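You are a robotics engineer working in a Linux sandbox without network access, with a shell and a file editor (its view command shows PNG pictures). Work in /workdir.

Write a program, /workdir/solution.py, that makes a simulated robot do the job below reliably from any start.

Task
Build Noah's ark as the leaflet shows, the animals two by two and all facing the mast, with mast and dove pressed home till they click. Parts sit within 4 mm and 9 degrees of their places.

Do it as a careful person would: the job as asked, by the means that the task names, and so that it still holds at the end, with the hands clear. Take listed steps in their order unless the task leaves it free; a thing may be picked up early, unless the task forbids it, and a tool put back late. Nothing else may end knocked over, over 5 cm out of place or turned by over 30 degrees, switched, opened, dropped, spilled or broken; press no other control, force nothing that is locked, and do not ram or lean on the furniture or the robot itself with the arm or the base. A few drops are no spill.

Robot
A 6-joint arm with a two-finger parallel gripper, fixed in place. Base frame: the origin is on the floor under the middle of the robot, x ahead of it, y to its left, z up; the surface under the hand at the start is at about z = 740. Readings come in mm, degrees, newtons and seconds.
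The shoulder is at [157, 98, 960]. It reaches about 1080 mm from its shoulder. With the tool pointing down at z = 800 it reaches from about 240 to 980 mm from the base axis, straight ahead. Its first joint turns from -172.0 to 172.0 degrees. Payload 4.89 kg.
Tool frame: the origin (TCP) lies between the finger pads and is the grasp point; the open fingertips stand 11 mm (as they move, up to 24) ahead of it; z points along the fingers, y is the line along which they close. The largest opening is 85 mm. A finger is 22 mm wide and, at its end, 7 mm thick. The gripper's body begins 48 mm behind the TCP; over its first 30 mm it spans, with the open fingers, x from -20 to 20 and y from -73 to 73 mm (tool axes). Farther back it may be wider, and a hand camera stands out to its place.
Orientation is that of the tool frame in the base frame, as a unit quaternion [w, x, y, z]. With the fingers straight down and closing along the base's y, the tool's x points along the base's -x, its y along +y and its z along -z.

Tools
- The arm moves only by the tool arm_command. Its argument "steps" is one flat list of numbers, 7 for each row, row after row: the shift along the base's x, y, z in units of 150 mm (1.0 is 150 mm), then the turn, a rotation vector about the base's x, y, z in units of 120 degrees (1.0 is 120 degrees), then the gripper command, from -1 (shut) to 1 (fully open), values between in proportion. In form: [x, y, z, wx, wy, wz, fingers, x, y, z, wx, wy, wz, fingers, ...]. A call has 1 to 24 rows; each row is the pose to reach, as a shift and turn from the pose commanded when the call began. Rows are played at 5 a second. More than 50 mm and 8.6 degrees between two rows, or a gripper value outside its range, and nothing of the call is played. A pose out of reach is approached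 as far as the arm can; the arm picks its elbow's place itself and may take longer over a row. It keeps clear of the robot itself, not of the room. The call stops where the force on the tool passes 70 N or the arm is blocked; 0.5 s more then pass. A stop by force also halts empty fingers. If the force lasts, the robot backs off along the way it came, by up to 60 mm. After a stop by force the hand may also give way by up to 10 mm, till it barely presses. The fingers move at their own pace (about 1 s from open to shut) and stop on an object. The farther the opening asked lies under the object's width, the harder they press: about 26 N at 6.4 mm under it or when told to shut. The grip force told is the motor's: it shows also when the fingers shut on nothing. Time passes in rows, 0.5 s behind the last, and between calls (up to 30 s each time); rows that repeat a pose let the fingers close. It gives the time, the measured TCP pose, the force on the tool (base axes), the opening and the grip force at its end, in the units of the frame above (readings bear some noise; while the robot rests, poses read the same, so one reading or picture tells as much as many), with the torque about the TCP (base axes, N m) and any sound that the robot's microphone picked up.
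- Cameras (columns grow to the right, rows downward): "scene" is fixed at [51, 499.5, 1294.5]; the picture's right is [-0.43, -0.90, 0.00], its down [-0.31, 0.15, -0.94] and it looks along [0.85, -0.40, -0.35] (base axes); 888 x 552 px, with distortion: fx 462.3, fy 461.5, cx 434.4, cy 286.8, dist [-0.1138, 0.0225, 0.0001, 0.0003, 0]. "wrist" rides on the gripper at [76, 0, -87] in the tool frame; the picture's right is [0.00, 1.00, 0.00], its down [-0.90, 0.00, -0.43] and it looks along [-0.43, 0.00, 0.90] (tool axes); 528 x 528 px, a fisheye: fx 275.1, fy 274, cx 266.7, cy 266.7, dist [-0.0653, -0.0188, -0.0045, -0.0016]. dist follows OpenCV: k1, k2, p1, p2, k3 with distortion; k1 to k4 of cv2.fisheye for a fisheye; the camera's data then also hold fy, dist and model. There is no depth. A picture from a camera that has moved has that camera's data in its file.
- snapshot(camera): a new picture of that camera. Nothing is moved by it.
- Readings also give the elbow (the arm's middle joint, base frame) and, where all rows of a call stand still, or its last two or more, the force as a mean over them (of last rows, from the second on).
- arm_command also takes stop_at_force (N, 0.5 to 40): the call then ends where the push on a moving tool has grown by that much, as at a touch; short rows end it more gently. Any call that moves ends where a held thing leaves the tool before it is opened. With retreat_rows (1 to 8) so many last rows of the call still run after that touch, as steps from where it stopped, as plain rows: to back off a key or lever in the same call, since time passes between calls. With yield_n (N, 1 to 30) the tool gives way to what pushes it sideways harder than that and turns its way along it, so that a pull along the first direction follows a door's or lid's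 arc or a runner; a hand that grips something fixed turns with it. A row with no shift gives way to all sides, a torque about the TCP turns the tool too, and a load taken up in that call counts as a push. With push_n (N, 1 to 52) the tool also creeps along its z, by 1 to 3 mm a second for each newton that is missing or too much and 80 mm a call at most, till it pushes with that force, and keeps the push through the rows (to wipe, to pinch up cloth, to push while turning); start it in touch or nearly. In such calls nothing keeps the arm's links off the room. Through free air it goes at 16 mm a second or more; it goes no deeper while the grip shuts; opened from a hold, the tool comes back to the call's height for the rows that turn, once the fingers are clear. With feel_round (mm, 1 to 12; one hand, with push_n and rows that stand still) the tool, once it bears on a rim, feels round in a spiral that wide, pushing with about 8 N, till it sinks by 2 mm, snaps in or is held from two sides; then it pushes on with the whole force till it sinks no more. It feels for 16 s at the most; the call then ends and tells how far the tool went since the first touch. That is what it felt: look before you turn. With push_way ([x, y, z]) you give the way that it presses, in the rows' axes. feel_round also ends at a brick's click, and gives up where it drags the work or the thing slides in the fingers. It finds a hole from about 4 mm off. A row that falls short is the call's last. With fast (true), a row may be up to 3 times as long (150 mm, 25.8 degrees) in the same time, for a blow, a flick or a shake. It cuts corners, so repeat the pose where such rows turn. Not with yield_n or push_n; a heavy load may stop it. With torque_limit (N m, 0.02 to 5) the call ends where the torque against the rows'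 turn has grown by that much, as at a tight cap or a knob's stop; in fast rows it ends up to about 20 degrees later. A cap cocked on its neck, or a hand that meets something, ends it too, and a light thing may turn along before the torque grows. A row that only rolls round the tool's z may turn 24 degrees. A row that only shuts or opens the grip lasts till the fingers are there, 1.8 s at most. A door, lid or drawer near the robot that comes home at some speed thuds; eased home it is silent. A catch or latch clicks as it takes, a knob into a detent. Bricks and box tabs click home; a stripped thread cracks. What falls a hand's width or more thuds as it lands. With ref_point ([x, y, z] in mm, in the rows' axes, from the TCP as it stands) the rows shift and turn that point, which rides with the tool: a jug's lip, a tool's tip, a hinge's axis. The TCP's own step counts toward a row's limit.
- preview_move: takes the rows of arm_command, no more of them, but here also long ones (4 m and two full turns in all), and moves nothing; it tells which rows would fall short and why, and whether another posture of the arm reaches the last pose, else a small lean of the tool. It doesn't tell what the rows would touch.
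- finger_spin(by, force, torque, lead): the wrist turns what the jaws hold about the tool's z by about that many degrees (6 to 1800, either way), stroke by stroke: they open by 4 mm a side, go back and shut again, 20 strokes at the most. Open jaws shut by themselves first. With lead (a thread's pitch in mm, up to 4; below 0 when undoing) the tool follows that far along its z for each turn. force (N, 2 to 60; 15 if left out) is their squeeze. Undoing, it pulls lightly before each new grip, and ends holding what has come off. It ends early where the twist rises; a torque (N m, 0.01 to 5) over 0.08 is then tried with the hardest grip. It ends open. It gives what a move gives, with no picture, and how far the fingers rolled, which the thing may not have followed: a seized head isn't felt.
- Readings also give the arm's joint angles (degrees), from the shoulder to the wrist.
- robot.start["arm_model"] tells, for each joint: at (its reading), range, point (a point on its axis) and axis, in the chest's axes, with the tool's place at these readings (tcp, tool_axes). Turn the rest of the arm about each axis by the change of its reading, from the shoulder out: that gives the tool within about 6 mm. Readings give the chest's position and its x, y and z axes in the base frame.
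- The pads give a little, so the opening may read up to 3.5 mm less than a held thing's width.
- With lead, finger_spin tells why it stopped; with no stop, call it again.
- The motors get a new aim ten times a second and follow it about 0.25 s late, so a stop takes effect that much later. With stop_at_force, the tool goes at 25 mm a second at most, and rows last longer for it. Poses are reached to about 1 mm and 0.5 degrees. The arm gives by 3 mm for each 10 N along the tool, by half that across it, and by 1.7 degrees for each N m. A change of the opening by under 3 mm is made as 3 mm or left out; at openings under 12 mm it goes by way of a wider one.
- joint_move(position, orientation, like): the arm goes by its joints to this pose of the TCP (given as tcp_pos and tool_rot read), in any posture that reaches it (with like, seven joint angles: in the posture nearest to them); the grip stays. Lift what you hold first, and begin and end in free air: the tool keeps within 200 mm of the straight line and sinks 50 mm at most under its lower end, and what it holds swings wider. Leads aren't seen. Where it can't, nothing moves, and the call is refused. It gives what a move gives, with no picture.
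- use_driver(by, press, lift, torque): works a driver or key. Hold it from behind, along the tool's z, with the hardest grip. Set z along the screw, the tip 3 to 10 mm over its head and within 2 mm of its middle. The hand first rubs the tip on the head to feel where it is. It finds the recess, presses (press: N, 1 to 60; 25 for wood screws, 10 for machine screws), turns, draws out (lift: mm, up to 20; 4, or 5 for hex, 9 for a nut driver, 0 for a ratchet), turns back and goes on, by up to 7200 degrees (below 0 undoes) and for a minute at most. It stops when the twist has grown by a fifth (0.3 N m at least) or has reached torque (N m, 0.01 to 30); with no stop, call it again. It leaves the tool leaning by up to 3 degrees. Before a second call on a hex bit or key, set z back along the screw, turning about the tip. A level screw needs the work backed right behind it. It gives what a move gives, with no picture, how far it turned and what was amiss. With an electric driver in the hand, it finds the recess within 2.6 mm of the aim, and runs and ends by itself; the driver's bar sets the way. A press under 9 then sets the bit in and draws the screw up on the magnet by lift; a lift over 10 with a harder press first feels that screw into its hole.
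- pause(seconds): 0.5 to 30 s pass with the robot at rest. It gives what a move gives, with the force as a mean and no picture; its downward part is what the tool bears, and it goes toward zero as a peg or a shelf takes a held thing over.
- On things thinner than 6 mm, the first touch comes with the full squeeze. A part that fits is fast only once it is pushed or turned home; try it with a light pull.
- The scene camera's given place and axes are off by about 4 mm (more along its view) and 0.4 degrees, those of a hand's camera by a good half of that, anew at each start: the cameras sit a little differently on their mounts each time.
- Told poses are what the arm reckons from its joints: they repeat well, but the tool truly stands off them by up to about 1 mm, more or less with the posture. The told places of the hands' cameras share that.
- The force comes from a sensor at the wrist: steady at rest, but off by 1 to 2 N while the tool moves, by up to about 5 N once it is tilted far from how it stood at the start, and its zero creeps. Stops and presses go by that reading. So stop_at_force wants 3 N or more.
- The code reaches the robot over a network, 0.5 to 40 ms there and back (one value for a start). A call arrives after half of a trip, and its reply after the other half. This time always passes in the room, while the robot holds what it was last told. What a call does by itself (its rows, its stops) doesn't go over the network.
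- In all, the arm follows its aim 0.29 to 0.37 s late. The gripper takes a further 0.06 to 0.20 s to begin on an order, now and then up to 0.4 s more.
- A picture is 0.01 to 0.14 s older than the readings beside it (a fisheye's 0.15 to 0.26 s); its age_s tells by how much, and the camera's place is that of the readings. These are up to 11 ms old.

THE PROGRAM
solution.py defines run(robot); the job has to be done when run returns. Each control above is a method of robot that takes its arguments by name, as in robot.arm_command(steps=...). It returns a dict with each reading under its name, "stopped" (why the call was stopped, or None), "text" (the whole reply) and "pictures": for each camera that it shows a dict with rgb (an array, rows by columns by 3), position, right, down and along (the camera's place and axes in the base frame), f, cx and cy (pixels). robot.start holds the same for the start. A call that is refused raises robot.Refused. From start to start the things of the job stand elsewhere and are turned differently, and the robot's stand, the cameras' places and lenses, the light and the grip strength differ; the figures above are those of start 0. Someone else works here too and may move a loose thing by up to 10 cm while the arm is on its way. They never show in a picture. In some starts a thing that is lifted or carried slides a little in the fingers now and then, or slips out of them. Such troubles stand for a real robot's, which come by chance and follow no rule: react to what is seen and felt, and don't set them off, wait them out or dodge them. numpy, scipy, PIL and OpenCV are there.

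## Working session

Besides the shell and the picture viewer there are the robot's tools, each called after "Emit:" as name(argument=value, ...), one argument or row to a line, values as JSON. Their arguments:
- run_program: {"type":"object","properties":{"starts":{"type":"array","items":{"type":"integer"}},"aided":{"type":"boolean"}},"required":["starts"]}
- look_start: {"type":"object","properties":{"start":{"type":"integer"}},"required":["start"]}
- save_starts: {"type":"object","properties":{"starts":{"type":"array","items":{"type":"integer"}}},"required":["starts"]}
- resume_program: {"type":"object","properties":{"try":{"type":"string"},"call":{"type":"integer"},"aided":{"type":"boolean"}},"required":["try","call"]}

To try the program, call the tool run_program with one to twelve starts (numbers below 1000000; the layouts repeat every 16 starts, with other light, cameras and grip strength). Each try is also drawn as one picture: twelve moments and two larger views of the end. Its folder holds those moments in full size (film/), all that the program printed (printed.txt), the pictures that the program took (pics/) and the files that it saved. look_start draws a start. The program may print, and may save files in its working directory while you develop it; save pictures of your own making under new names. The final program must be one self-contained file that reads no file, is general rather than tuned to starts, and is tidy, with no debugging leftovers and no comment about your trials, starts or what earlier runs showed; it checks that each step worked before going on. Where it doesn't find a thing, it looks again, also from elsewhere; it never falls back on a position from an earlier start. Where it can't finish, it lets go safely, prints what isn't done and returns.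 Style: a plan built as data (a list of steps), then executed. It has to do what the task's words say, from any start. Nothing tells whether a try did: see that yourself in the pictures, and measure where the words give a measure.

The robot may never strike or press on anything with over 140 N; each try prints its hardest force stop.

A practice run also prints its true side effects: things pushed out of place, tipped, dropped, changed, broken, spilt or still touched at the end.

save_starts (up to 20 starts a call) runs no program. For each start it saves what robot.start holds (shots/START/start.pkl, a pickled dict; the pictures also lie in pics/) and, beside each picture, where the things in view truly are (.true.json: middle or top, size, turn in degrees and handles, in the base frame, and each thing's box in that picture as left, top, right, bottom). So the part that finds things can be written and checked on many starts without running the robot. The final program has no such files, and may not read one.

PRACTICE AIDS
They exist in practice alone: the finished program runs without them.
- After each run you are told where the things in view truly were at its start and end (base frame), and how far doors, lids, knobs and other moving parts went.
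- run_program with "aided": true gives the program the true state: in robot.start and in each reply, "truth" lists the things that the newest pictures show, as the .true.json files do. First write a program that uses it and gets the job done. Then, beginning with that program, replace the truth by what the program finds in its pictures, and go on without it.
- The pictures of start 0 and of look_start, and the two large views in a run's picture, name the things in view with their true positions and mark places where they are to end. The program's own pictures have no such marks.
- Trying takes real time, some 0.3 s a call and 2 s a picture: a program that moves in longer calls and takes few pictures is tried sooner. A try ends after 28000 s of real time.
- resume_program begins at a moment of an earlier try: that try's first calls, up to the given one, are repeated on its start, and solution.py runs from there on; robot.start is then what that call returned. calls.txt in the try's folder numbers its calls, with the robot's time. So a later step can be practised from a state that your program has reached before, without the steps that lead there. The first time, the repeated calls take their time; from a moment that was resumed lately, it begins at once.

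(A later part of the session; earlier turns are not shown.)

```bash
cd /workdir && ls -la . src dev runs | head -100 && wc -l src/*.py && cat dev/build.sh dev/tail.py
```

```text
.:
total 108
drwxr-xr-x  9 agent agent  4096 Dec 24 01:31 .
drwxr-xr-x 22 root  root   4096 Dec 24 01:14 ..
drwxr-xr-x  2 agent agent  4096 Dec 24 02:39 dev
drwxr-xr-x  2 agent agent  4096 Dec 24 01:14 pics
drwxr-xr-x 13 agent agent  4096 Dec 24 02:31 runs
drwxr-xr-x 18 agent agent  4096 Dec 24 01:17 shots
-rw-r--r--  1 agent agent 71626 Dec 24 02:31 solution.py
drwxr-xr-x  2 agent agent  4096 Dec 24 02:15 src
drwxr-xr-x  3 agent agent  4096 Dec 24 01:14 start0
drwxr-xr-x  2 agent agent  4096 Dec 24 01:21 v

dev:
total 5328
drwxr-xr-x 2 agent agent    4096 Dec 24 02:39 .
drwxr-xr-x 9 agent agent    4096 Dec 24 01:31 ..
-rw-r--r-- 1 agent agent    3430 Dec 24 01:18 base.py
-rw-r--r-- 1 agent agent     116 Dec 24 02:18 build.sh
-rw-r--r-- 1 agent agent     308 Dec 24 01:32 cal0.pkl
-rw-r--r-- 1 agent agent     237 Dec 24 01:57 ed.py
-rw-r--r-- 1 agent agent    4080 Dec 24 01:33 explore2.py
-rw-r--r-- 1 agent agent    2884 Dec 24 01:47 explore3.py
-rw-r--r-- 1 agent agent    2246 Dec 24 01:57 learn.py
-rw-r--r-- 1 agent agent    2515 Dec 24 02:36 lib.py
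-rw-r--r-- 1 agent agent     672 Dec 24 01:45 rect.py
-rw-r--r-- 1 agent agent    4395 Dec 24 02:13 scene1.pkl
-rw-r--r-- 1 agent agent    4395 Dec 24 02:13 scene13.pkl
-rw-r--r-- 1 agent agent    4395 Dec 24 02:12 scene15.pkl
-rw-r--r-- 1 agent agent    4395 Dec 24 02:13 scene4.pkl
-rw-r--r-- 1 agent agent    4395 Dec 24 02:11 scene6.pkl
-rw-r--r-- 1 agent agent    4395 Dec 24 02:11 scene9.pkl
-rw-r--r-- 1 agent agent     863 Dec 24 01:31 t1.py
-rw-r--r-- 1 agent agent    1472 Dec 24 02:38 t10.py
-rw-r--r-- 1 agent agent     719 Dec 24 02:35 t11.py
-rw-r--r-- 1 agent agent     558 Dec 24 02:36 t12.py
-rw-r--r-- 1 agent agent    1299 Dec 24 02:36 t13.py
-rw-r--r-- 1 agent agent     289 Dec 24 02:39 t14.py
-rw-r--r-- 1 agent agent    4537 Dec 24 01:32 t2.py
-rw-r--r-- 1 agent agent    1940 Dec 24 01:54 t3.py
-rw-r--r-- 1 agent agent     253 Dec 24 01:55 t4.py
-rw-r--r-- 1 agent agent     377 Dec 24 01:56 t5.py
-rw-r--r-- 1 agent agent    1223 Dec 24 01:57 t6.py
-rw-r--r-- 1 agent agent     301 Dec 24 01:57 t7.py
-rw-r--r-- 1 agent agent    1414 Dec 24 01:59 t8.py
-rw-r--r-- 1 agent agent     514 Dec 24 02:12 t9.py
-rw-r--r-- 1 agent agent     564 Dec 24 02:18 tail.py
-rw-r--r-- 1 agent agent 5288117 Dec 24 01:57 tints.pkl
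-rw-r--r-- 1 agent agent    1606 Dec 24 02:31 x1.py

runs:
total 52
drwxr-xr-x 13 agent agent 4096 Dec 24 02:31 .
drwxr-xr-x  9 agent agent 4096 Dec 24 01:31 ..
drwxr-xr-x  4 agent agent 4096 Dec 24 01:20 002_start0
drwxr-xr-x  4 agent agent 4096 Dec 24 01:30 003_start0
drwxr-xr-x  4 agent agent 4096 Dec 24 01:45 004_start0
drwxr-xr-x  4 agent agent 4096 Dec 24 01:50 005_start1
drwxr-xr-x  4 agent agent 4096 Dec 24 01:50 005_start13
drwxr-xr-x  4 agent agent 4096 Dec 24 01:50 005_start15
drwxr-xr-x  4 agent agent 4096 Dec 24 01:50 005_start4
drwxr-xr-x  4 agent agent 4096 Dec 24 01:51 005_start6
drwxr-xr-x  4 agent agent 4096 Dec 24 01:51 005_start9
drwxr-xr-x  4 agent agent 4096 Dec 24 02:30 006_start0
drwxr-xr-x  3 agent agent 4096 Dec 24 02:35 007_start0

src:
total 104
drwxr-xr-x 2 agent agent  4096 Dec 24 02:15 .
drwxr-xr-x 9 agent agent  4096 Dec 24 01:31 ..
-rw-r--r-- 1 agent agent   844 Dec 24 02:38 00_head.py
-rw-r--r-- 1 agent agent  9577 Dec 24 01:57 10_geom.py
-rw-r--r-- 1 agent agent  7183 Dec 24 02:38 20_parts.py
-rw-r--r-- 1 agent agent 12309 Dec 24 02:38 30_vision.py
-rw-r--r-- 1 agent agent 14156 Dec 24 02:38 35_scene.py
-rw-r--r-- 1 agent agent  6578 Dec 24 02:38 40_arm.py
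-rw-r--r-- 1 agent agent  9507 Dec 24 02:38 50_plan.py
-rw-r--r-- 1 agent agent 20341 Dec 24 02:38 60_build.py
   25 src/00_head.py
  237 src/10_geom.py
  161 src/20_parts.py
  234 src/30_vision.py
  264 src/35_scene.py
  145 src/40_arm.py
  175 src/50_plan.py
  423 src/60_build.py
 1664 total
cd /workdir && cat src/*.py "$@" > solution.py && python -c "exec(open('solution.py').read())" && wc -l solution.py


import pickle, traceback
_picture, _run, _N = Builder.picture, run, [0]
def _pic(self):
    v = _picture(self)
    pickle.dump(dict(rgb=v.rgb, lens=v.lens.__dict__, told=v.told, reading=v.reading, tool=v.tool, pose=v.pose, gap=v.gap, truth=self.arm.reply.get("truth"),
                     things=[(t.name, t.pose) for t in self.scene.things], table=self.scene.table and self.scene.table.corners, held=self.held and (self.held.name, self.in_hand)), open(f"v{_N[0]:03d}.pkl", "wb"))
    print(f"#{_N[0]}", end=" "); _N[0] += 1
    return v
Builder.picture = _pic
```

```bash
cd /workdir && cat src/00_head.py src/10_geom.py src/20_parts.py
```

```text
"""Builds the toy ark of the leaflet.

Every part has a small 3D model. The wrist camera is calibrated on the hull, the parts are found by colour and
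outline, and their poses are fitted to the edges in the pictures: on the table, in the fingers and on the deck.
PLAN lists the leaflet's steps; Builder carries them out and checks each one. Units: mm, degrees, newtons.
"""
from collections import Counter
from contextlib import suppress
from dataclasses import dataclass
from functools import cached_property, lru_cache
from itertools import islice, product

import cv2
import numpy as np
from scipy.spatial import ConvexHull
from scipy.spatial.transform import Rotation

TABLE_Z = 740.0
DECK = 46.0


def log(*items):
    print(*(np.round(np.float64(i), 2).tolist() if isinstance(i, (np.ndarray, float, np.floating)) else i for i in items))


# ---------------------------------------------------------------- poses and cameras

def shift(x=0.0, y=0.0, z=0.0):
    pose = np.eye(4)
    pose[:3, 3] = x, y, z
    return pose


def turn(x=0.0, y=0.0, z=0.0):
    """The pose turned by a rotation vector."""
    pose = np.eye(4)
    pose[:3, :3] = cv2.Rodrigues(np.radians([x, y, z]))[0]
    return pose


def nudge(six):
    return shift(*six[:3]) @ turn(*six[3:])


def inverse(pose):
    out = np.eye(4)
    out[:3, :3] = pose[:3, :3].T
    out[:3, 3] = -pose[:3, 3] @ pose[:3, :3]
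    return out


def apply(pose, points):
    return np.asarray(points, float) @ pose[:3, :3].T + pose[:3, 3]


def unit(vectors):
    return vectors / (np.linalg.norm(vectors, axis=-1, keepdims=True) + 1e-12)


def yaw_of(pose):
    return float(np.degrees(np.arctan2(pose[1, 0], pose[0, 0])))


def tilt_of(pose):
    return float(np.degrees(np.arccos(np.clip(pose[2, 2], -1, 1))))


def turn_between(a, b):
    return Rotation.from_matrix(b[:3, :3] @ a[:3, :3].T).as_rotvec(degrees=True)


def apart(a, b):
    """Distance and angle between two poses."""
    return float(np.linalg.norm(a[:3, 3] - b[:3, 3])), float(np.linalg.norm(turn_between(a, b)))


def wrap(angle):
    return (angle + 180.0) % 360.0 - 180.0


class Lens:
    """Projection between a camera's own axes and its pixels."""

    def __init__(self, picture):
        self.focal = np.array([picture["f"], picture.get("fy", picture["f"])], float)
        self.centre = np.array([picture["cx"], picture["cy"]], float)
        self.dist = np.array(picture.get("dist", np.zeros(5)), float)
        self.fisheye = picture.get("model") == "fisheye"

    def project(self, points):
        flat, depth, k = points[..., :2], points[..., 2], self.dist
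        radius = np.linalg.norm(flat, axis=-1) + 1e-9
        angle = np.arctan2(radius, depth)
        if self.fisheye:
            s = angle ** 2
            reach = angle * (1 + s * (k[0] + s * (k[1] + s * (k[2] + s * k[3]))))
        else:
            s = np.tan(angle) ** 2
            reach = np.tan(angle) * (1 + s * (k[0] + s * (k[1] + s * k[4])))
        reach = np.where(angle > 1.2, 3.0, reach)
        return flat * (reach / radius)[..., None] * self.focal + self.centre


# ---------------------------------------------------------------- shapes

def oval(x, y, half_width, half_height=None, count=24):
    angles = np.arange(count) * 2 * np.pi / count
    return np.c_[x + half_width * np.cos(angles), y + (half_height or half_width) * np.sin(angles)]


def stroke(start, end, radius):
    return cv2.convexHull(np.float32(np.r_[oval(*start, radius), oval(*end, radius)]))[:, 0]


def rectangle(x, y, width, height):
    return np.array([[-1, -1], [1, -1], [1, 1], [-1, 1]]) * [width / 2, height / 2] + [x, y]


def mirrored(half):
    return list(half) + [(-x, z) for x, z in reversed(half) if x]


def merged(*outlines):
    """The outline round overlapping outlines; a hole in it is joined to it by a slit."""
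    scale, origin = 16, np.array([30, 5])
    image = np.zeros((100 * scale, 60 * scale), np.uint8)
    for outline in outlines:
        cv2.fillPoly(image, [np.int32(((outline + origin) * scale).round())], 1)
    contours = sorted(cv2.findContours(image, cv2.RETR_LIST, cv2.CHAIN_APPROX_NONE)[0], key=cv2.contourArea)
    *holes, outer = (cv2.approxPolyDP(c, 0.2 * scale, True)[:, 0] / scale - origin for c in contours)
    for hole in holes[-1:]:
        gaps = np.linalg.norm(outer[:, None] - hole, axis=2)
        i, j = np.unravel_index(gaps.argmin(), gaps.shape)
        outer = np.r_[outer[:i + 1], hole[j:], hole[:j + 1], outer[i:]]
    return outer


def lifted(outline, axis, level):
    return np.insert(np.array(outline, float), axis, level, axis=1)


def area_vector(face):
    return np.cross(face, np.roll(face, -1, 0)).sum(0) / 2


def prism(outline, axis, low, high):
    """The faces of an outline drawn out along an axis, each wound counter-clockwise from outside."""
    bottom, top = lifted(outline, axis, low), lifted(outline, axis, high)
    if area_vector(top)[axis] < 0:
        bottom, top = bottom[::-1], top[::-1]
    sides = [np.array([bottom[i - 1], bottom[i], top[i], top[i - 1]]) for i in range(len(top))]
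    return [top, bottom[::-1]] + sides


def slab(outline, thickness):
    return prism(outline, 1, -thickness / 2, thickness / 2)


def lathe(profile, count=20):
    """The faces of a (radius, height) profile, listed from below, turned about an upright axis."""
    rings = [lifted(oval(0, 0, radius, count=count), 2, z) for radius, z in profile]
    sides = [np.array([a[i - 1], a[i], b[i], b[i - 1]]) for a, b in zip(rings, rings[1:]) for i in range(count)]
    return [rings[-1], rings[0][::-1]] + sides


def mark(outline, axis, level, facing=1):
    """An outline painted on, or cut into, a face."""
    loop = lifted(outline, axis, level)
    return loop if area_vector(loop)[axis] * facing > 0 else loop[::-1]


def side_marks(outlines, thickness):
    return [mark(outline, 1, side * thickness / 2, side) for outline in outlines for side in (-1, 1)]


def triangulate(face):
    normal, left, triangles = area_vector(face), list(face), []
    while len(left) > 3:
        for i in range(len(left)):
            ear = np.array([left[i - 2], left[i - 1], left[i]])
            inward = np.cross(normal, np.roll(ear, -1, 0) - ear)
            inside = (((np.array(left)[:, None] - ear) * inward).sum(2) > 1e-6).all(1)
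            if area_vector(ear) @ normal > 0 and not inside.any():
                break
        triangles.append(ear)
        del left[i - 1]
    return triangles + [np.array(left)]


def subdivided(loop, longest=20.0):
    return np.concatenate([np.linspace(a, b, int(np.linalg.norm(b - a) / longest) + 1, endpoint=False)
                           for a, b in zip(loop, np.roll(loop, -1, 0))])


class Shape:
    """A solid as triangles, with the edges that a picture may show and points that cover its skin."""

    def __init__(self, faces, marks=(), spacing=3.0, edges_above=-np.inf):
        self.faces, self.marks = faces, list(marks)
        self.triangles = np.array([t for face in faces for t in triangulate(face)])
        corners = np.concatenate(faces)
        self.low, self.high = corners.min(0), corners.max(0)
        self.middle = (self.low + self.high) / 2
        self.radius = float(np.linalg.norm(corners - self.middle, axis=1).max())
        self.corners = np.unique(corners.round(3), axis=0)
        self.skin = self._cover(spacing)
        self._find_edges(spacing * 0.6, edges_above)
        rims = [subdivided(face) for face in faces]
        self.rims, self.rim_starts = np.concatenate(rims), np.cumsum([0] + [len(rim) for rim in rims])
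        self.normals = np.array([area_vector(face) for face in faces])

    def _cover(self, spacing):
        points = []
        for a, b, c in self.triangles:
            steps = int(max(map(np.linalg.norm, (b - a, c - a, c - b))) / spacing * 1.5) + 1
            u, v = np.nonzero(np.add.outer(np.arange(steps + 1), np.arange(steps + 1)) <= steps)
            points.append(a + (np.outer(u, b - a) + np.outer(v, c - a)) / steps)
        points = np.concatenate([self.corners] + points)
        return points[np.unique((points / spacing).round(), axis=0, return_index=True)[1]]

    def _find_edges(self, spacing, lowest):
        edges = {}
        for face in self.faces + self.marks:
            normal = unit(area_vector(face))
            for a, b in zip(face, np.roll(face, -1, 0)):
                edges.setdefault(frozenset((tuple(a.round(3)), tuple(b.round(3)))), [a, b]).append(normal)
        rows = []
        for a, b, *normals in edges.values():
            if len(normals) > 2 or min(a[2], b[2]) < lowest:
                continue
            count = int(np.linalg.norm(b - a) / spacing + 0.6)
            for i in range(count):
                rows.append([a + (b - a) * (i + 0.5) / count, unit(b - a), normals[0], normals[-1],
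                             np.full(3, len(normals))])
        self.edge_at, self.edge_way, self.edge_left, self.edge_right, uses = np.array(rows).transpose(1, 0, 2)
        self.edge_marked = uses[:, 0] == 1
        self.edge_sharp = (self.edge_left * self.edge_right).sum(1) < 0.65

    def edges_from(self, eye):
        """Edge points that face an eye: places, directions with the solid on their left, and which are outline."""
        sight = unit(eye - self.edge_at)
        left, right = (sight * self.edge_left).sum(1), (sight * self.edge_right).sum(1)
        outline = left * right < 0
        keep = outline | ((np.minimum(left, right) > 0.25) & (self.edge_sharp | self.edge_marked))
        way = self.edge_way * np.where(left > 0, 1, -1)[:, None]
        return self.edge_at[keep], way[keep], outline[keep]

    def hides(self, eye, points, slack=0.6):
        """Which points lie behind the solid as seen from an eye, all in the shape's own axes."""
        lengths = np.linalg.norm(points - eye, axis=1)
        rays = (points - eye) / lengths[:, None]
        hidden = np.linalg.norm(np.cross(rays, self.middle - eye), axis=1) < self.radius
        if hidden.any():
            a, b, c = (self.triangles - eye).transpose(1, 0, 2)
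            sides = np.array([np.cross(a, b), np.cross(b, c), np.cross(c, a)])
            volume = (sides[0] * c).sum(1)
            parts = rays[hidden] @ sides[:, volume < 0].transpose(0, 2, 1)
            nearer = volume[volume < 0] > parts.sum(0) * (lengths[hidden, None] - slack)
            hidden[hidden] = ((parts < 0).all(0) & nearer).any(1)
        return hidden


# ---------------------------------------------------------------- the kit
# A part's origin is the middle of its foot; x is the way it faces and z is up. The hull's x points to the mast.

DECK_RIM = mirrored([(232, 0), (215.4, 39.7), (192.1, 62.1), (165, 72)])
DECK_OUTLINE = DECK_RIM + [(x, -y) for x, y in reversed(DECK_RIM) if y]
STOWED = {"rack": (("gable", -110), ("wall", -55), ("gable", 0), ("wall", 55), ("rainbow", 110)),
          "stand": (("mast", 0),)}
STOWED_AT = 5.0


def hull_shape():
    holes = ([rectangle(x, 0, 7.8, 77.5) for x in (-36, 36)]
             + [rectangle(x, y, 38.2, 16.3) for x in (-141, -88, 88, 141) for y in (-27, 27)]
             + [oval(-187, y, 11.5) for y in (-21, 21)] + [oval(187, 0, 6.7, count=12)]
             + [rectangle(x, 60, 23.2, 10) for x in (-45.5, 45.5)])
    keel = prism(np.array(DECK_OUTLINE) * [0.86, 0.7], 2, 0, 37)
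    return Shape(prism(DECK_OUTLINE, 2, 37, DECK) + keel, [mark(h, 2, DECK) for h in holes], 5, edges_above=45)


def rack_shape():
    widths = {"gable": 80, "wall": 104, "rainbow": 116}
    slots = [mark(rectangle(0, y, widths[name], 10 if name == "rainbow" else 8), 2, 22) for name, y in STOWED["rack"]]
    return Shape(prism(rectangle(0, 0, 135, 260), 2, 0, 22), slots, 6)


def stand_shape():
    return Shape(prism(rectangle(0, 0, 60, 60), 2, 0, 22), [mark(oval(0, 0, 7.2, count=12), 2, 22)], 4)


def board_shape():
    """The room that a leaflet's easel may take up behind the middle of its near edge."""
    return Shape(prism([(0, 0), (5, 2), (70, 170), (65, 270), (135, 270), (200, 0)], 0, -210, 210), spacing=9)


def animal(outlines, paint):
    return Shape(slab(merged(rectangle(0, 5, 36, 10), *outlines), 14), side_marks(paint, 14))


def lion_shape():
    return animal([oval(10.5, 36, 11.5), oval(-3.5, 26.5, 15, 8), stroke((-16.3, 30), (-19.5, 42), 2),
                   rectangle(6, 17, 6, 18), rectangle(-12.8, 17, 6, 18)], [oval(12, 35.3, 6.6, count=14)])


def elephant_shape():
    return animal([oval(10.5, 39, 9.2), oval(-5.2, 33, 15.8, 13.8), stroke((18, 38), (19.3, 19), 3),
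                   rectangle(4.1, 17, 8.4, 20), rectangle(-12.6, 17, 8.8, 20)], [])


def sheep_shape():
    wool = [oval(x, 33.4, 5.3) for x in (5.2, -3, -11.4)]
    return animal([oval(15.7, 35.2, 5.8, 4.8), oval(-2.8, 26.8, 15.8, 9.8), *wool,
                   rectangle(5.9, 15, 5, 14), rectangle(-10.9, 15, 5, 14)], [oval(16, 35, 5.1, 4.2, 12)])


def giraffe_shape():
    spots = [oval(x, z, 2.2, count=8) for x, z in
             ((10.8, 65), (9.6, 57), (8.2, 49), (4, 38), (-4, 42), (-3, 35), (-11, 39))]
    return animal([oval(-3, 38.2, 14.6, 8.2), stroke((7.4, 39.5), (11.9, 72.5), 3.8), oval(15.2, 74.5, 7.8, 4.6),
                   stroke((10.5, 78), (9.9, 82.7), 1.3), rectangle(6.9, 22, 5.3, 28),
                   rectangle(-12.4, 22, 5.5, 28)], spots)


def dove_shape():
    bird = merged(oval(0, 21, 11.8, 7), oval(10, 27, 4.6), np.array([(13.5, 29), (18.3, 26.4), (13.5, 25.2)]),
                  np.array([(-6.6, 24), (-9.2, 41.2), (-1.1, 40), (5.5, 25)]),
                  np.array([(-6, 24.3), (-15.9, 28.7), (-17.8, 23.2), (-8, 17.6)]))
    return Shape(slab(bird, 12) + lathe([(9.5, 0), (9.5, 16)]))


def doll_shape():
    head = [(9.5 * np.cos(a), 44.5 + 9.5 * np.sin(a)) for a in np.radians([-50, -25, 0, 22, 44, 64, 82])]
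    return Shape(lathe([(10.25, 0), (10.25, 29.5), *head]))


def gable_shape():
    half = [(38, 0), (38, 43.5), (31.6, 48.6), (29.6, 44.5), (29.6, 29), (22.4, 29), (22.4, 49), (19.8, 58), (0, 73.8)]
    door = np.r_[oval(0, 33.5, 9)[:13], [(-9, 9.5), (9, 9.5)]]
    return Shape(slab(mirrored(half), 6), side_marks([door, oval(0, 55.7, 4.5, count=12)], 6))


def wall_shape():
    half = [(50, 39), (50, 0), (41.6, 0), (39.6, 6), (39.6, 20), (32.4, 20), (32.4, 6), (30.4, 0)]
    return Shape(slab(mirrored(half), 6), side_marks([oval(x, 21.5, 4.5, count=12) for x in (-18, 0, 18)], 6))


def roof_shape():
    return Shape(prism(mirrored([(5, 53), (5, 35), (44, 4), (44, 0), (0, 33)]), 0, -54, 54))


def rainbow_shape():
    outer, inner = (np.r_[[(r, 0)], oval(0, 68, r, count=40)[:21], [(-r, 0)]] for r in (56, 35))
    return Shape(slab(np.r_[outer, inner[::-1]], 8))


def mast_shape():
    return Shape(lathe([(6, 0), (6, 82), (4, 82), (4, 123), (2.5, 126)]))


def ring_shape():
    return Shape(lathe([(7, 0), (15, 3.5), (15, 16)]), [mark(oval(0, 0, 4.8, count=14), 2, 16)], edges_above=3)


SHAPES = {"hull": hull_shape, "rack": rack_shape, "stand": stand_shape, "board": board_shape, "lion": lion_shape,
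          "elephant": elephant_shape, "sheep": sheep_shape, "giraffe": giraffe_shape, "dove": dove_shape,
          "blue doll": doll_shape, "purple doll": doll_shape, "gable": gable_shape, "wall": wall_shape,
          "roof": roof_shape, "rainbow": rainbow_shape, "mast": mast_shape, "ring": ring_shape}
ROUND = ("blue doll", "purple doll", "mast", "ring")
REVERSIBLE = ("gable", "wall", "roof")


@lru_cache(None)
def shape_of(name):
    return SHAPES[name]()


@lru_cache(None)
def fallen_poses(name):
    """The ways other than upright in which a part can lie, with its middle over the origin; the steadiest first."""
    shape = shape_of(name)
    centre, planes = shape.skin.mean(0), ConvexHull(shape.corners).equations
    heights = -(planes[:, :3] @ centre + planes[:, 3])
    downs = [np.array([0, 0, -1.0])]
    for height, down in sorted(zip(heights, planes[:, :3]), key=lambda pair: pair[0]):
        steady = (planes[:, :3] @ down * height <= heights + 1e-6).all()
        alike = [abs(down[2] - old[2]) if name in ROUND else np.linalg.norm(down - old) for old in downs]
        if steady and min(alike) > 0.35:
            downs.append(down)
    poses = []
    for down in downs[1:7]:
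        pose = np.eye(4)
        pose[:3, :3] = Rotation.align_vectors([0, 0, -1], down)[0].as_matrix()
        poses.append(shift(*-apply(pose, shape.middle)[:2], -apply(pose, shape.corners)[:, 2].min()) @ pose)
    return poses


def fingertip(gap):
    """How far the fingertips stand ahead of the TCP at an opening."""
    return np.sqrt(57.5 ** 2 - (gap / 2 - 5.7) ** 2) - 33


def hand_boxes(gap):
    """Boxes round the gripper in the tool's axes, as lowest and highest corners; the pads come first."""
    y, tip = gap / 2, fingertip(gap)
    finger = [((-11, y, tip - 38), (11, y + 8, tip)),
              ((-9, y + 8, tip - 38), (9, y + 14, tip - 3)),
              ((-19.5, y + 0.5, tip - 75), (19.5, y + 16, tip - 37.5)),
              ((-14, y + 15, tip - 62), (14, y + 32, tip - 42)),
              ((-14, y + 15, tip - 80), (14, y / 2 + 52, tip - 56))]
    fingers = [box for (a, b, c), (d, e, f) in finger for box in (((a, b, c), (d, e, f)), ((a, -e, c), (d, -b, f)))]
    half = 65 + gap / 10
    return np.array(fingers + [((-20, -half, -100), (20, half, -52)), ((-52, -40, -280), (39, 40, -76)),
                               ((40, -20, -125), (102, 20, -72))])


@lru_cache(None)
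def hand_shape(gap):
    boxes = hand_boxes(gap)[:-1]
    return Shape([face for low, high in boxes
                  for face in prism(rectangle(*(low + high)[:2] / 2, *(high - low)[:2]), 2, low[2], high[2])], spacing=30)
```

```bash
cd /workdir && cat src/30_vision.py src/35_scene.py
```

```text
# ---------------------------------------------------------------- seeing

# A paint is a mean and a spread of redness, blueness and brightness, as View.tints gives them.
PAINTS = {"table": ((0, 0, -0.1), (0.03, 0.025, 0.35)),
          "pale": ((0.13, -0.1, -0.1), (0.03, 0.028, 0.45)),
          "wood": ((0.28, -0.39, -0.1), (0.06, 0.07, 0.45)),
          "lit wood": ((0.1, -0.28, 0.2), (0.06, 0.055, 0.12)),
          "floor": ((0.235, -0.21, -0.05), (0.03, 0.025, 0.3)),
          "orange": ((0.69, -0.68, -0.45), (0.1, 0.12, 0.35)),
          "yellow": ((0.3, -1.15, -0.3), (0.06, 0.22, 0.3)),
          "blue": ((-0.37, 0.42, -0.75), (0.09, 0.1, 0.3)),
          "purple": ((0.46, 0.54, -0.75), (0.1, 0.12, 0.3)),
          "red": ((1.15, -0.07, -0.45), (0.18, 0.06, 0.3)),
          "teal": ((-0.58, -0.18, -0.5), (0.15, 0.05, 0.35)),
          "green": ((-0.55, -0.63, -0.45), (0.1, 0.09, 0.3)),
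          "black": ((0.18, -0.14, -1.7), (0.08, 0.08, 0.35))}
WOOD = ("wood", "lit wood")
COATS = {"hull": WOOD, "rack": WOOD, "stand": WOOD, "gable": WOOD, "mast": WOOD, "board": ("pale", "floor"),
         "elephant": ("pale",), "sheep": ("pale",), "dove": ("pale",), "lion": ("orange",), "giraffe": ("yellow",),
         "blue doll": ("blue",), "purple doll": ("purple",), "wall": ("teal",), "roof": ("red",), "ring": ("green",),
         "rainbow": ("red", "orange", "yellow", "green", "blue", "purple")}


def sample(image, pixels, interpolation=cv2.INTER_LINEAR):
    pixels = np.float32(pixels)
    return cv2.remap(image, pixels[..., 0], pixels[..., 1], interpolation)


class View:
    """A wrist picture with the tool's pose at that moment."""

    def __init__(self, picture, reading, gap):
        self.rgb, self.lens, self.gap = np.asarray(picture["rgb"]), Lens(picture), gap
        self.told = shift(*picture["position"])
        axes = np.array([picture["right"], picture["down"], picture["along"]])
        self.told[:3, :3] = Rotation.from_matrix(axes.T).as_matrix()
        self.reading, self.tool, self.pose = reading, reading, self.told
        self.hand = hand_shape(round(gap))

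    def project(self, points):
        return self.lens.project(apply(inverse(self.pose), points))

    def framed(self, pixels):
        return np.linalg.norm(pixels - self.lens.centre, axis=-1) < 0.46 * len(self.rgb)

    @cached_property
    def smooth(self):
        return cv2.GaussianBlur(np.float32(self.rgb), (0, 0), 0.6)

    @cached_property
    def tints(self):
        """Each pixel's redness, blueness and brightness on a log scale, counted from the table's."""
        red, green, blue = np.log(self.smooth + 12).transpose(2, 0, 1)
        tints = np.dstack([red - green, blue - green, np.log(self.smooth.mean(2) + 12)])
        some = tints[::3, ::3].reshape(-1, 3)
        table = np.float32([-0.15, 0.1, 5.1])
        for width in (0.13, 0.08, 0.05):
            near = (np.linalg.norm(some[:, :2] - table[:2], axis=1) < width) & (some[:, 2] > 4.4)
            table = np.median(some[near], axis=0) if near.sum() > 20 else table
        return tints - table

    @cached_property
    def paints(self):
        """For each paint, how likely each pixel shows it (0 to 255)."""
        tints, odds = self.tints, {}
        for name, (mean, spread) in PAINTS.items():
            far = (tints - np.float32(mean)) ** 2 @ np.float32(spread) ** -2
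            odds[name] = float(np.prod(spread)) ** -0.5 / (1 + far / 7) ** 5
        odds["pale"] += np.float32(300) * ((self.smooth[..., 0] > 240) & (self.smooth[..., 2] > 228))
        total = sum(odds.values()) + 0.02
        return {name: np.uint8(255 * odd / total) for name, odd in odds.items()}

    def likeness(self, paints):
        return sum(np.float32(self.paints[paint]) for paint in paints) / 255

    def ground(self, coat):
        """How likely each pixel shows the table or a wooden top rather than a thing of this coat."""
        return self.likeness(["table"]) + (coat != WOOD) * 0.3 * self.likeness(WOOD)

    def draw(self, shape, pose, corner=(0, 0), size=None):
        """A shape's silhouette in a window of the picture."""
        mask = np.zeros(self.rgb.shape[:2] if size is None else (size[1], size[0]), np.uint8)
        pixels = np.int32((self.project(apply(pose, shape.rims)) - corner) * 16)
        sight = apply(inverse(pose), self.pose[:3, 3]) - shape.rims[shape.rim_starts[:-1]]
        for face in np.flatnonzero((sight * shape.normals).sum(1) > 0):
            cv2.fillPoly(mask, [pixels[shape.rim_starts[face]:shape.rim_starts[face + 1]]], 1, shift=4)
        return mask

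    @cached_property
    def open(self):
        """The pixels that show the room rather than the hand."""
        free = 1 - cv2.dilate(self.draw(self.hand, self.tool), np.ones((3, 3), np.uint8))
        return free * self.framed(np.indices(free.shape).T)


def seen_edges(view, shape, pose, others=()):
    """The shape's edge points that nothing hides, with their pixels, outward normals and which are outline."""
    eye = view.pose[:3, 3]
    at, way, outline = shape.edges_from(apply(inverse(pose), eye))
    points = apply(pose, at)
    pixels = view.project(points)
    keep = view.framed(pixels)
    for solid, place in ((shape, pose), (view.hand, view.tool), *others):
        back = inverse(place)
        keep[keep] = ~solid.hides(apply(back, eye), apply(back, points[keep]))
    along = view.project(apply(pose, at + 0.1 * way)) - pixels
    keep &= np.linalg.norm(along, axis=1) * np.linalg.norm(points - eye, axis=1) > 0.03 * view.lens.focal[0]
    return at[keep], pixels[keep], unit(along[keep])[:, ::-1] * [-1, 1], outline[keep]


class Match:
    """Where a view shows a shape's edges, searched within some pixels of where a pose puts them."""

    def __init__(self, view, shape, pose, reach, paints=(), others=()):
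        at, pixels, normals, outline = seen_edges(view, shape, pose, others)
        self.view, self.at, self.normals, self.outline = view, at, normals, outline
        self.pixels, self.weights = pixels, np.zeros(len(at))
        if not len(at):
            return
        steps = np.arange(-reach - 2, reach + 2.1, 0.5)
        lines = pixels[:, None] + normals[:, None] * steps[:, None]
        beside = normals[:, None, ::-1] * [-0.8, 0.8]
        colours = sum(sample(view.smooth, lines + beside * side, cv2.INTER_CUBIC) for side in (-1, 0, 1)).clip(1) / 3
        slope = np.linalg.norm(colours[:, 4:-2] - colours[:, 2:-4], axis=2)
        steps, height = steps[4:-4], slope[:, 1:-1]
        merit = ((height >= slope[:, 2:]) & (height > slope[:, :-2]) & (height > 5)) * np.sqrt(height)
        merit = merit * np.exp(-(steps / reach) ** 2)
        if paints:
            like = sample(view.likeness(paints), lines)
            merit[outline] *= (0.4 + (like[:, :-8] - like[:, 8:]).clip(-0.2))[outline]
        i, j = np.arange(len(at)), merit.argmax(1)
        before, peak, after = slope[i, j], slope[i, j + 1], slope[i, j + 2]
        found = steps[j] + (0.25 * (before - after) / (before - 2 * peak + after - 1e-6)).clip(-0.5, 0.5)
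        # Edges between two colours are drawn more sharply than edges between light and shade.
        coloured = (np.linalg.norm(unit(colours[i, j]) - unit(colours[i, j + 8]), axis=1) / 0.06 - 0.5).clip(0, 1)
        self.pixels = pixels + normals * found[:, None] + np.outer(1 - coloured, [0.15, 0.4])
        self.weights = (merit[i, j] > 0) * (0.35 + 0.65 * coloured)
        inner, outer = colours[i, j].sum(1), colours[i, j + 8].sum(1)
        self.glare = (inner - outer) / (inner + outer)

    def errors(self, pose, swell=(0, 0), camera=None):
        relative = inverse(self.view.pose if camera is None else camera) @ pose
        return ((self.view.lens.project(apply(relative, self.at)) - self.pixels) * self.normals).sum(1) + swell[0] * self.outline + swell[1] * self.glare


def agreement(matches, pose, swell):
    """The share of the edges that lie where a pose puts them."""
    return float(np.concatenate([(abs(m.errors(pose, swell)) < 1) & (m.weights > 0) for m in matches]).mean())


def solve(errors, values, spread, tolerance):
    """Least squares that discounts outliers and keeps each value within about its spread of zero."""
    stiffness = (0.8 / np.maximum(spread, 1e-4)) ** 2
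    for _ in range(3):
        error = errors(values)
        slopes = np.array([(errors(values + step) - error) / 1e-3 for step in np.eye(len(values)) * 1e-3])
        weighted = slopes / (1 + (error / tolerance) ** 2)
        values = values - np.linalg.solve(weighted @ slopes.T + np.diag(stiffness), weighted @ error + stiffness * values)
    return values


def fit(name, pose, views, freedom, others=(), reaches=(5, 3, 2), frame=None):
    """The pose that best explains the edges, and the share of the edges that it explains.

    Freedom tells how far it may shift and turn in a frame, by default the base's axes at the thing's foot.
    """
    frame = shift(*pose[:3, 3]) if frame is None else frame
    relative, values = inverse(frame) @ pose, np.zeros(8)
    for reach in reaches:
        matches = [Match(view, shape_of(name), pose, reach, COATS[name], others) for view in views]
        matches = [match for match in matches if match.weights.any()]
        if not matches:
            return pose, 0.0

        def errors(v):
            trial = frame @ nudge(v[:6]) @ relative
            return np.concatenate([match.errors(trial, v[6:]) * match.weights for match in matches])

        values = solve(errors, values, np.r_[freedom, 0.3, 1], reach / 5)
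        pose = frame @ nudge(values[:6]) @ relative
    fit.last = values
    return pose, agreement(matches, pose, values[6:])


def eyes(view, doll):
    """How clearly a view shows a doll's two eyes, and the turn about its axis at which they are."""
    angles, heights = np.meshgrid(np.radians(np.arange(0, 360, 3)), np.arange(41.5, 46, 0.5))
    outward = np.dstack([np.cos(angles), np.sin(angles), 0 * angles])
    points = apply(doll, 9 * outward + heights[..., None] * [0, 0, 1])
    light = sample(view.tints[..., 2], view.project(points), cv2.INTER_CUBIC)
    facing = (outward @ doll[:3, :3].T * unit(view.pose[:3, 3] - points)).sum(2) > 0.2
    dark = (np.minimum(np.roll(light, 5, 1), np.roll(light, -5, 1)) - light).clip(0) * facing
    pair = np.sqrt(np.roll(dark, 7, 1) * np.roll(dark, -7, 1)).max(0)
    return float(pair.max()), 3.0 * pair.argmax()


class Eye:
    """The wrist camera, and how it truly sits on the tool."""

    def __init__(self):
        self.told_mount = self.mount = self.offset = None

    def place(self, view):
        if self.mount is not None:
            view.tool = shift(*-self.offset) @ view.told @ inverse(self.told_mount)
            view.tool[:3, 3] += 0.35 * (view.reading[:3, 3] - view.tool[:3, 3])
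            view.pose = view.tool @ self.mount
        return view

    def calibrate(self, views, hull):
        """Fits the camera's mount and the hull's pose to views from several sides; gives what fit gives."""
        system = np.concatenate([np.c_[view.reading[:3, :3], np.eye(3)] for view in views] + [0.1 * np.eye(6)[3:]])
        gaps = np.concatenate([view.told[:3, 3] - view.reading[:3, 3] for view in views] + [np.zeros(3)])
        arm, self.offset = np.linalg.lstsq(system, gaps, rcond=None)[0].reshape(2, 3)
        self.told_mount = self.mount = shift(*arm)
        turns = Rotation.from_matrix([(inverse(view.reading) @ view.told)[:3, :3] for view in views])
        self.told_mount[:3, :3] = turns.mean().as_matrix()
        values = np.zeros(14)
        for reach in (14, 10, 6, 3, 2, 2):
            matches = [Match(self.place(view), shape_of("hull"), hull @ nudge(values[6:12]), reach, COATS["hull"]) for view in views]

            def errors(v):
                mount, pose = self.told_mount @ nudge(v[:6]), hull @ nudge(v[6:12])
                return np.concatenate([m.errors(pose, v[12:], m.view.tool @ mount) * m.weights for m in matches])

            values = solve(errors, values, [3, 3, 5, 1, 1, 1, 20, 20, 0, 0.1, 0.1, 5, 0.3, 1], reach / 5)
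            self.mount = self.told_mount @ nudge(values[:6])
        self.last = values
        for view in views:
            self.place(view)
        hull = hull @ nudge(values[6:12])
        return hull, agreement(matches, hull, values[12:])


# ---------------------------------------------------------------- what stands where

@dataclass(eq=False)
class Thing:
    name: str
    pose: np.ndarray
    holder: "Thing" = None
    faced: bool = False

    @property
    def shape(self):
        return shape_of(self.name)

    @property
    def middle(self):
        return apply(self.pose, self.shape.middle)

    def covers(self, point, margin=8.0):
        point = apply(inverse(self.pose), point)
        return bool((point > self.shape.low - margin).all() and (point < self.shape.high + margin).all())


class Scene:
    """The things on the table as the pictures have shown them."""

    CELL = 5.0
    CORNER = np.array([-100.0, -1100.0])
    GRID = np.indices((300, 460)).T * CELL + CORNER
    SLIDING = (9, 9, 0.5, 0.1, 0.1, 9)

    def __init__(self):
        self.things, self.table, self.level = [], None, TABLE_Z

    def named(self, name):
        return [thing for thing in self.things if thing.name == name]

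    def solids(self, *without):
        return [(thing.shape, thing.pose) for thing in self.things if thing not in without and thing.name != "board"]

    def move(self, thing, pose):
        """Moves a thing together with all that it holds."""
        change, thing.pose = pose @ inverse(thing.pose), pose
        for other in self.things:
            if other.holder is thing:
                self.move(other, change @ other.pose)

    def mosaic(self, views, images, height):
        """The mean of the images as seen on a level plane, from above."""
        points = np.dstack([self.GRID, np.full(self.GRID.shape[:2], self.level + height)])
        total, weight = 0, 0.02
        for view, image in zip(views, images):
            pixels = view.project(points)
            share = sample(view.open, pixels) * (250 / np.linalg.norm(points - view.pose[:3, 3], axis=2)) ** 2
            total, weight = total + sample(image, pixels) * share, weight + share
        return np.float32(total / weight)

    def cells(self, points):
        """The cells under the convex hull of some points."""
        mask = np.zeros(self.GRID.shape[:2], np.uint8)
        outline = cv2.convexHull(np.int32((points[:, :2] - self.CORNER) / self.CELL * 16))
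        return cv2.fillConvexPoly(mask, outline, 1, shift=4)

    def find_table(self, views):
        bare = np.uint8(self.mosaic(views, [view.likeness(["table"]) for view in views], 0) > 0.6)
        count, labels = cv2.connectedComponents(cv2.morphologyEx(bare, cv2.MORPH_OPEN, np.ones((3, 3))))
        if count > 1:
            top = self.GRID[labels == np.bincount(labels.ravel())[1:].argmax() + 1]
            outline = cv2.boxPoints(cv2.minAreaRect(np.float32(top)))
            self.table = Shape(prism(outline, 2, self.level - 20, self.level), spacing=60)

    def find_flat(self, name, views, yaws):
        """The pose at which a broad thing's level top best stands out from the table, or None."""
        shape = shape_of(name)
        height = 0 if name == "board" else shape.high[2]
        outline = rectangle(0, 15, 420, 30) if name == "board" else shape.corners[:, :2]
        seen = self.mosaic(views, [view.likeness(COATS[name]) - view.likeness(["table"]) for view in views], height)
        seen *= self.cells(self.table.corners)
        for thing in self.things if name != "hull" else ():
            seen *= 1 - self.cells(apply(thing.pose, thing.shape.corners))
        best, found, half = 0.42, None, int(np.linalg.norm(outline, axis=1).max() / self.CELL) + 7
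        for yaw in yaws:
            inside = np.zeros((2 * half + 1,) * 2, np.float32)
            corners = (outline @ turn(z=yaw)[:2, :2].T) / self.CELL + half
            cv2.fillConvexPoly(inside, cv2.convexHull(np.int32(corners * 16)), 1, shift=4)
            border = cv2.dilate(inside, np.ones((9, 9))) - cv2.dilate(inside, np.ones((3, 3)))
            if name == "board":
                border *= (np.indices(inside.shape).T - half) @ turn(z=yaw)[:2, 1] < 5
            within, without = (cv2.filter2D(seen, -1, mask / mask.sum()) for mask in (inside, border))
            score = np.sqrt(within.clip(0) * (-without).clip(0))
            _, top, _, (column, row) = cv2.minMaxLoc(score)
            if top > best:
                best, found = top, shift(*self.GRID[row, column], self.level) @ turn(z=yaw)
        log("flat", name, best)
        return found

    def evidence(self, view, coat):
        """Per pixel: 1 where a coat shows that no known thing explains, -1 where the ground shows."""
        like = cv2.morphologyEx(view.likeness(coat), cv2.MORPH_OPEN, np.ones((3, 3)))
        if set(coat) & {"pale", "wood"}:
            like *= view.draw(self.table, np.eye(4))
        for thing in self.things:
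            if set(COATS[thing.name]) & set(coat) or thing.name in ROUND:
                like *= 1 - cv2.dilate(view.draw(thing.shape, thing.pose), np.ones((3, 3)))
        return like - view.ground(coat)

    def peaks(self, views, images, heights, where):
        """Points among the given cells at which most views show the evidence."""
        seen = np.array([cv2.GaussianBlur(self.mosaic(views, images, height), (0, 0), 0.7) for height in heights])
        seen *= where
        while seen.max() > 0.12:
            layer, row, column = np.unravel_index(seen.argmax(), seen.shape)
            yield np.r_[self.GRID[row, column], self.level + heights[layer]]
            seen[:, np.linalg.norm(self.GRID - self.GRID[row, column], axis=2) < 32] = 0

    @staticmethod
    def best_views(views, point, count=5):
        """The nearest views that show a point, from different sides."""
        pixels = [view.project(point + 12 * np.r_[np.eye(3), -np.eye(3)]) for view in views]
        worth = {view: sample(view.open, at[None]).mean() ** 2 / np.linalg.norm(view.pose[:3, 3] - point)
                 for view, at in zip(views, pixels)}
        chosen = []
        while len(chosen) < count and max(worth.values()) > 1 / 900:
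            chosen.append(max(worth, key=worth.get))
            way = unit(chosen[-1].pose[:3, 3] - point)
            worth = {view: value * min(1, 2.5 * np.linalg.norm(unit(view.pose[:3, 3] - point) - way))
                     for view, value in worth.items()}
        return chosen

    @staticmethod
    def slide(shape, pose, images, span):
        """Slides a pose over the table to where its silhouettes cover the most evidence; gives that sum too."""
        offsets = np.dstack([np.indices((21, 21)).T * span / 10 - span, np.zeros((21, 21))])
        middle, total = apply(pose, shape.middle), 0
        for view, image in images.items():
            scale = view.lens.focal[0] / np.linalg.norm(view.pose[:3, 3] - middle)
            half, room = int(shape.radius * scale * 1.15) + 2, int(span * scale * 1.5) + 2
            centre = view.project(middle)
            mask = view.draw(shape, pose, centre.round() - half, (2 * half + 1,) * 2)
            window = sample(image, np.indices((2 * (half + room) + 1,) * 2).T + centre.round() - half - room)
            covered = cv2.matchTemplate(window, np.float32(mask), cv2.TM_CCORR)
            total = total + sample(covered, view.project(middle + offsets) - centre + room) / scale
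        return total.max(), shift(*offsets[np.unravel_index(total.argmax(), total.shape)]) @ pose

    def identify(self, name, point, images, fallen):
        """The best pose of a part near a point, and how well it explains the pictures (0 to 1)."""
        shape, views, tries = shape_of(name), list(images), []
        for rest in [np.eye(4)] + (fallen_poses(name) if fallen else []):
            upright = abs(rest[2, 2]) > 0.99
            turns = 15 if upright and name in ROUND else 180 if upright and name in REVERSIBLE else 360
            for yaw in range(0, turns, 15):
                pose = shift(*point[:2], self.floor_at(point)) @ turn(z=yaw) @ rest
                tries.append(self.slide(shape, pose, images, max(20.0, shape.radius * 0.7)))
        starts = []
        for _, pose in sorted(tries, key=lambda pair: -pair[0]):
            if len(starts) < (6 if fallen else 3) and all(apart(pose, other)[1] > 40 for other in starts):
                starts.append(self.slide(shape, pose, images, 8.0)[1])
        results = []
        for pose in starts:
            freedom = (5, 5, 2, 5, 5, 12) if tilt_of(pose) > 5 else self.SLIDING
            pose, share = fit(name, pose, views, freedom, self.solids(), (6, 4, 2))
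            results.append(((share + self.overlap(shape, pose, images)) / 2, pose))
        quality, pose = max(results, key=lambda pair: pair[0])
        if COATS[name] == ("pale",):
            shades = np.concatenate([view.tints[view.draw(shape, pose) * images[view] > 0.5, 2] for view in views])
            whiteness = (shades + 0.12).sum() / (len(shades) + 1)
            quality -= np.clip(whiteness if name == "elephant" else -whiteness, 0, 0.12)
        return quality, pose

    @staticmethod
    def overlap(shape, pose, images):
        """How well the silhouettes agree with the evidence in and round them (0 to 1)."""
        right, wrong = 0.0, 1.0
        for view, image in images.items():
            mask = view.draw(shape, pose)
            inside, around = image[(mask & view.open) > 0], image[cv2.dilate(mask, np.ones((17, 17))) > mask]
            right += inside.clip(0).sum()
            wrong += around.clip(0).sum() - inside.clip(None, 0).sum() + 0.15 * (1 - abs(inside)).sum()
        return right / (right + wrong)

    def floor_at(self, point):
        """The height of the table, or of the broad thing on it, under a point."""
        for thing in self.named("hull") + self.named("rack"):
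            outline = cv2.convexHull(np.float32(apply(thing.pose, thing.shape.corners)[:, :2]))
            if cv2.pointPolygonTest(outline, tuple(map(float, point[:2])), False) > 0:
                return thing.pose[2, 3] + thing.shape.high[2]
        return self.level

    def find_parts(self, names, views, fallen=False):
        """Adds those of the named parts that the views show standing, or also lying, about."""
        where = self.cells(self.table.corners)
        for thing in self.named("board"):
            where &= 1 - self.cells(apply(thing.pose, thing.shape.corners))
        for coat in sorted({COATS[name] for name in names}, key=lambda coat: (coat == ("pale",), coat)):
            wanted = [name for name in names if COATS[name] == coat]
            images = {view: self.evidence(view, coat) * view.open for view in views}
            heights = [8, 25, DECK + 8, DECK + 25] if fallen else [min(shape_of(name).middle[2] for name in wanted)]
            found = []
            for point in islice(self.peaks(views, list(images.values()), heights, where), len(wanted) + 4):
                chosen = {view: images[view] for view in self.best_views(views, point)}
                taken = any(quality > 0.75 and Thing(name, pose).covers(point) for quality, pose, name in found)
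                if chosen and not taken:
                    found += [(*self.identify(name, point, chosen, fallen), name) for name in set(wanted)]
            added = []
            for quality, pose, name in sorted(found, key=lambda entry: -entry[0]):
                thing = Thing(name, pose)
                alone = all(np.linalg.norm(thing.middle - other.middle) > 22 for other in added)
                if quality > 0.6 and alone and name in wanted:
                    log("  found", name, pose[:3, 3], yaw_of(pose), tilt_of(pose), quality)
                    wanted.remove(name)
                    added.append(thing)
            self.things += added

    def find_stowed(self, holder_name, names, views):
        """Adds the rack or the stand, unless it is known, and those of the named parts that stand in it."""
        if not self.named(holder_name):
            pose = self.find_flat(holder_name, views, range(0, 180, 4))
            if pose is None:
                return
            pose, share = fit(holder_name, pose, self.best_views(views, pose[:3, 3]), self.SLIDING, reaches=(8, 4, 2))
            log("holder", holder_name, pose[:3, 3], share)
            if share < 0.4:
                return
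            ends = [pose @ turn(z=spin) for spin in (0, 180)]
            self.things.append(Thing(holder_name, max(ends, key=lambda end: self._rainbow_at(end, views))))
        holder, names = self.named(holder_name)[0], list(names)
        for name, y in STOWED[holder_name]:
            part = Thing(name, holder.pose @ shift(0, y, STOWED_AT), holder)
            if name in names and all(np.linalg.norm(part.middle - other.middle) > 20 for other in self.named(name)):
                close = self.best_views(views, part.middle)
                part.pose, share = fit(name, part.pose, close, (2, 1, 0.3, 0.5, 0.3, 1), self.solids(), (3, 2), part.pose)
                log("  stowed", name, share)
                if share > 0.45:
                    names.remove(name)
                    self.things.append(part)

    @staticmethod
    def _rainbow_at(rack, views):
        pose = rack @ shift(0, dict(STOWED["rack"])["rainbow"], STOWED_AT)
        return sum((view.draw(shape_of("rainbow"), pose) * view.likeness(COATS["rainbow"])).sum() for view in views)

    def find_boards(self, views, yaw):
        for _ in range(3):
            pose = self.find_flat("board", views, yaw + np.arange(-20, 21, 2))
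            if pose is None:
                return
            self.things.append(Thing("board", pose))

    def remove(self, thing):
        """Forgets a thing and all that it holds."""
        self.things.remove(thing)
        for other in [other for other in self.things if other.holder is thing]:
            self.remove(other)

    def gone(self, view):
        """The things in whose place a view shows the bare table."""
        bare, gone = view.likeness(["table"]), []
        for thing in self.things:
            if thing.holder is None and thing.name != "board":
                mask = view.draw(thing.shape, thing.pose)
                if bare[(mask & view.open) > 0].sum() > max(0.35 * mask.sum(), 150):
                    gone.append(thing)
        return gone
```

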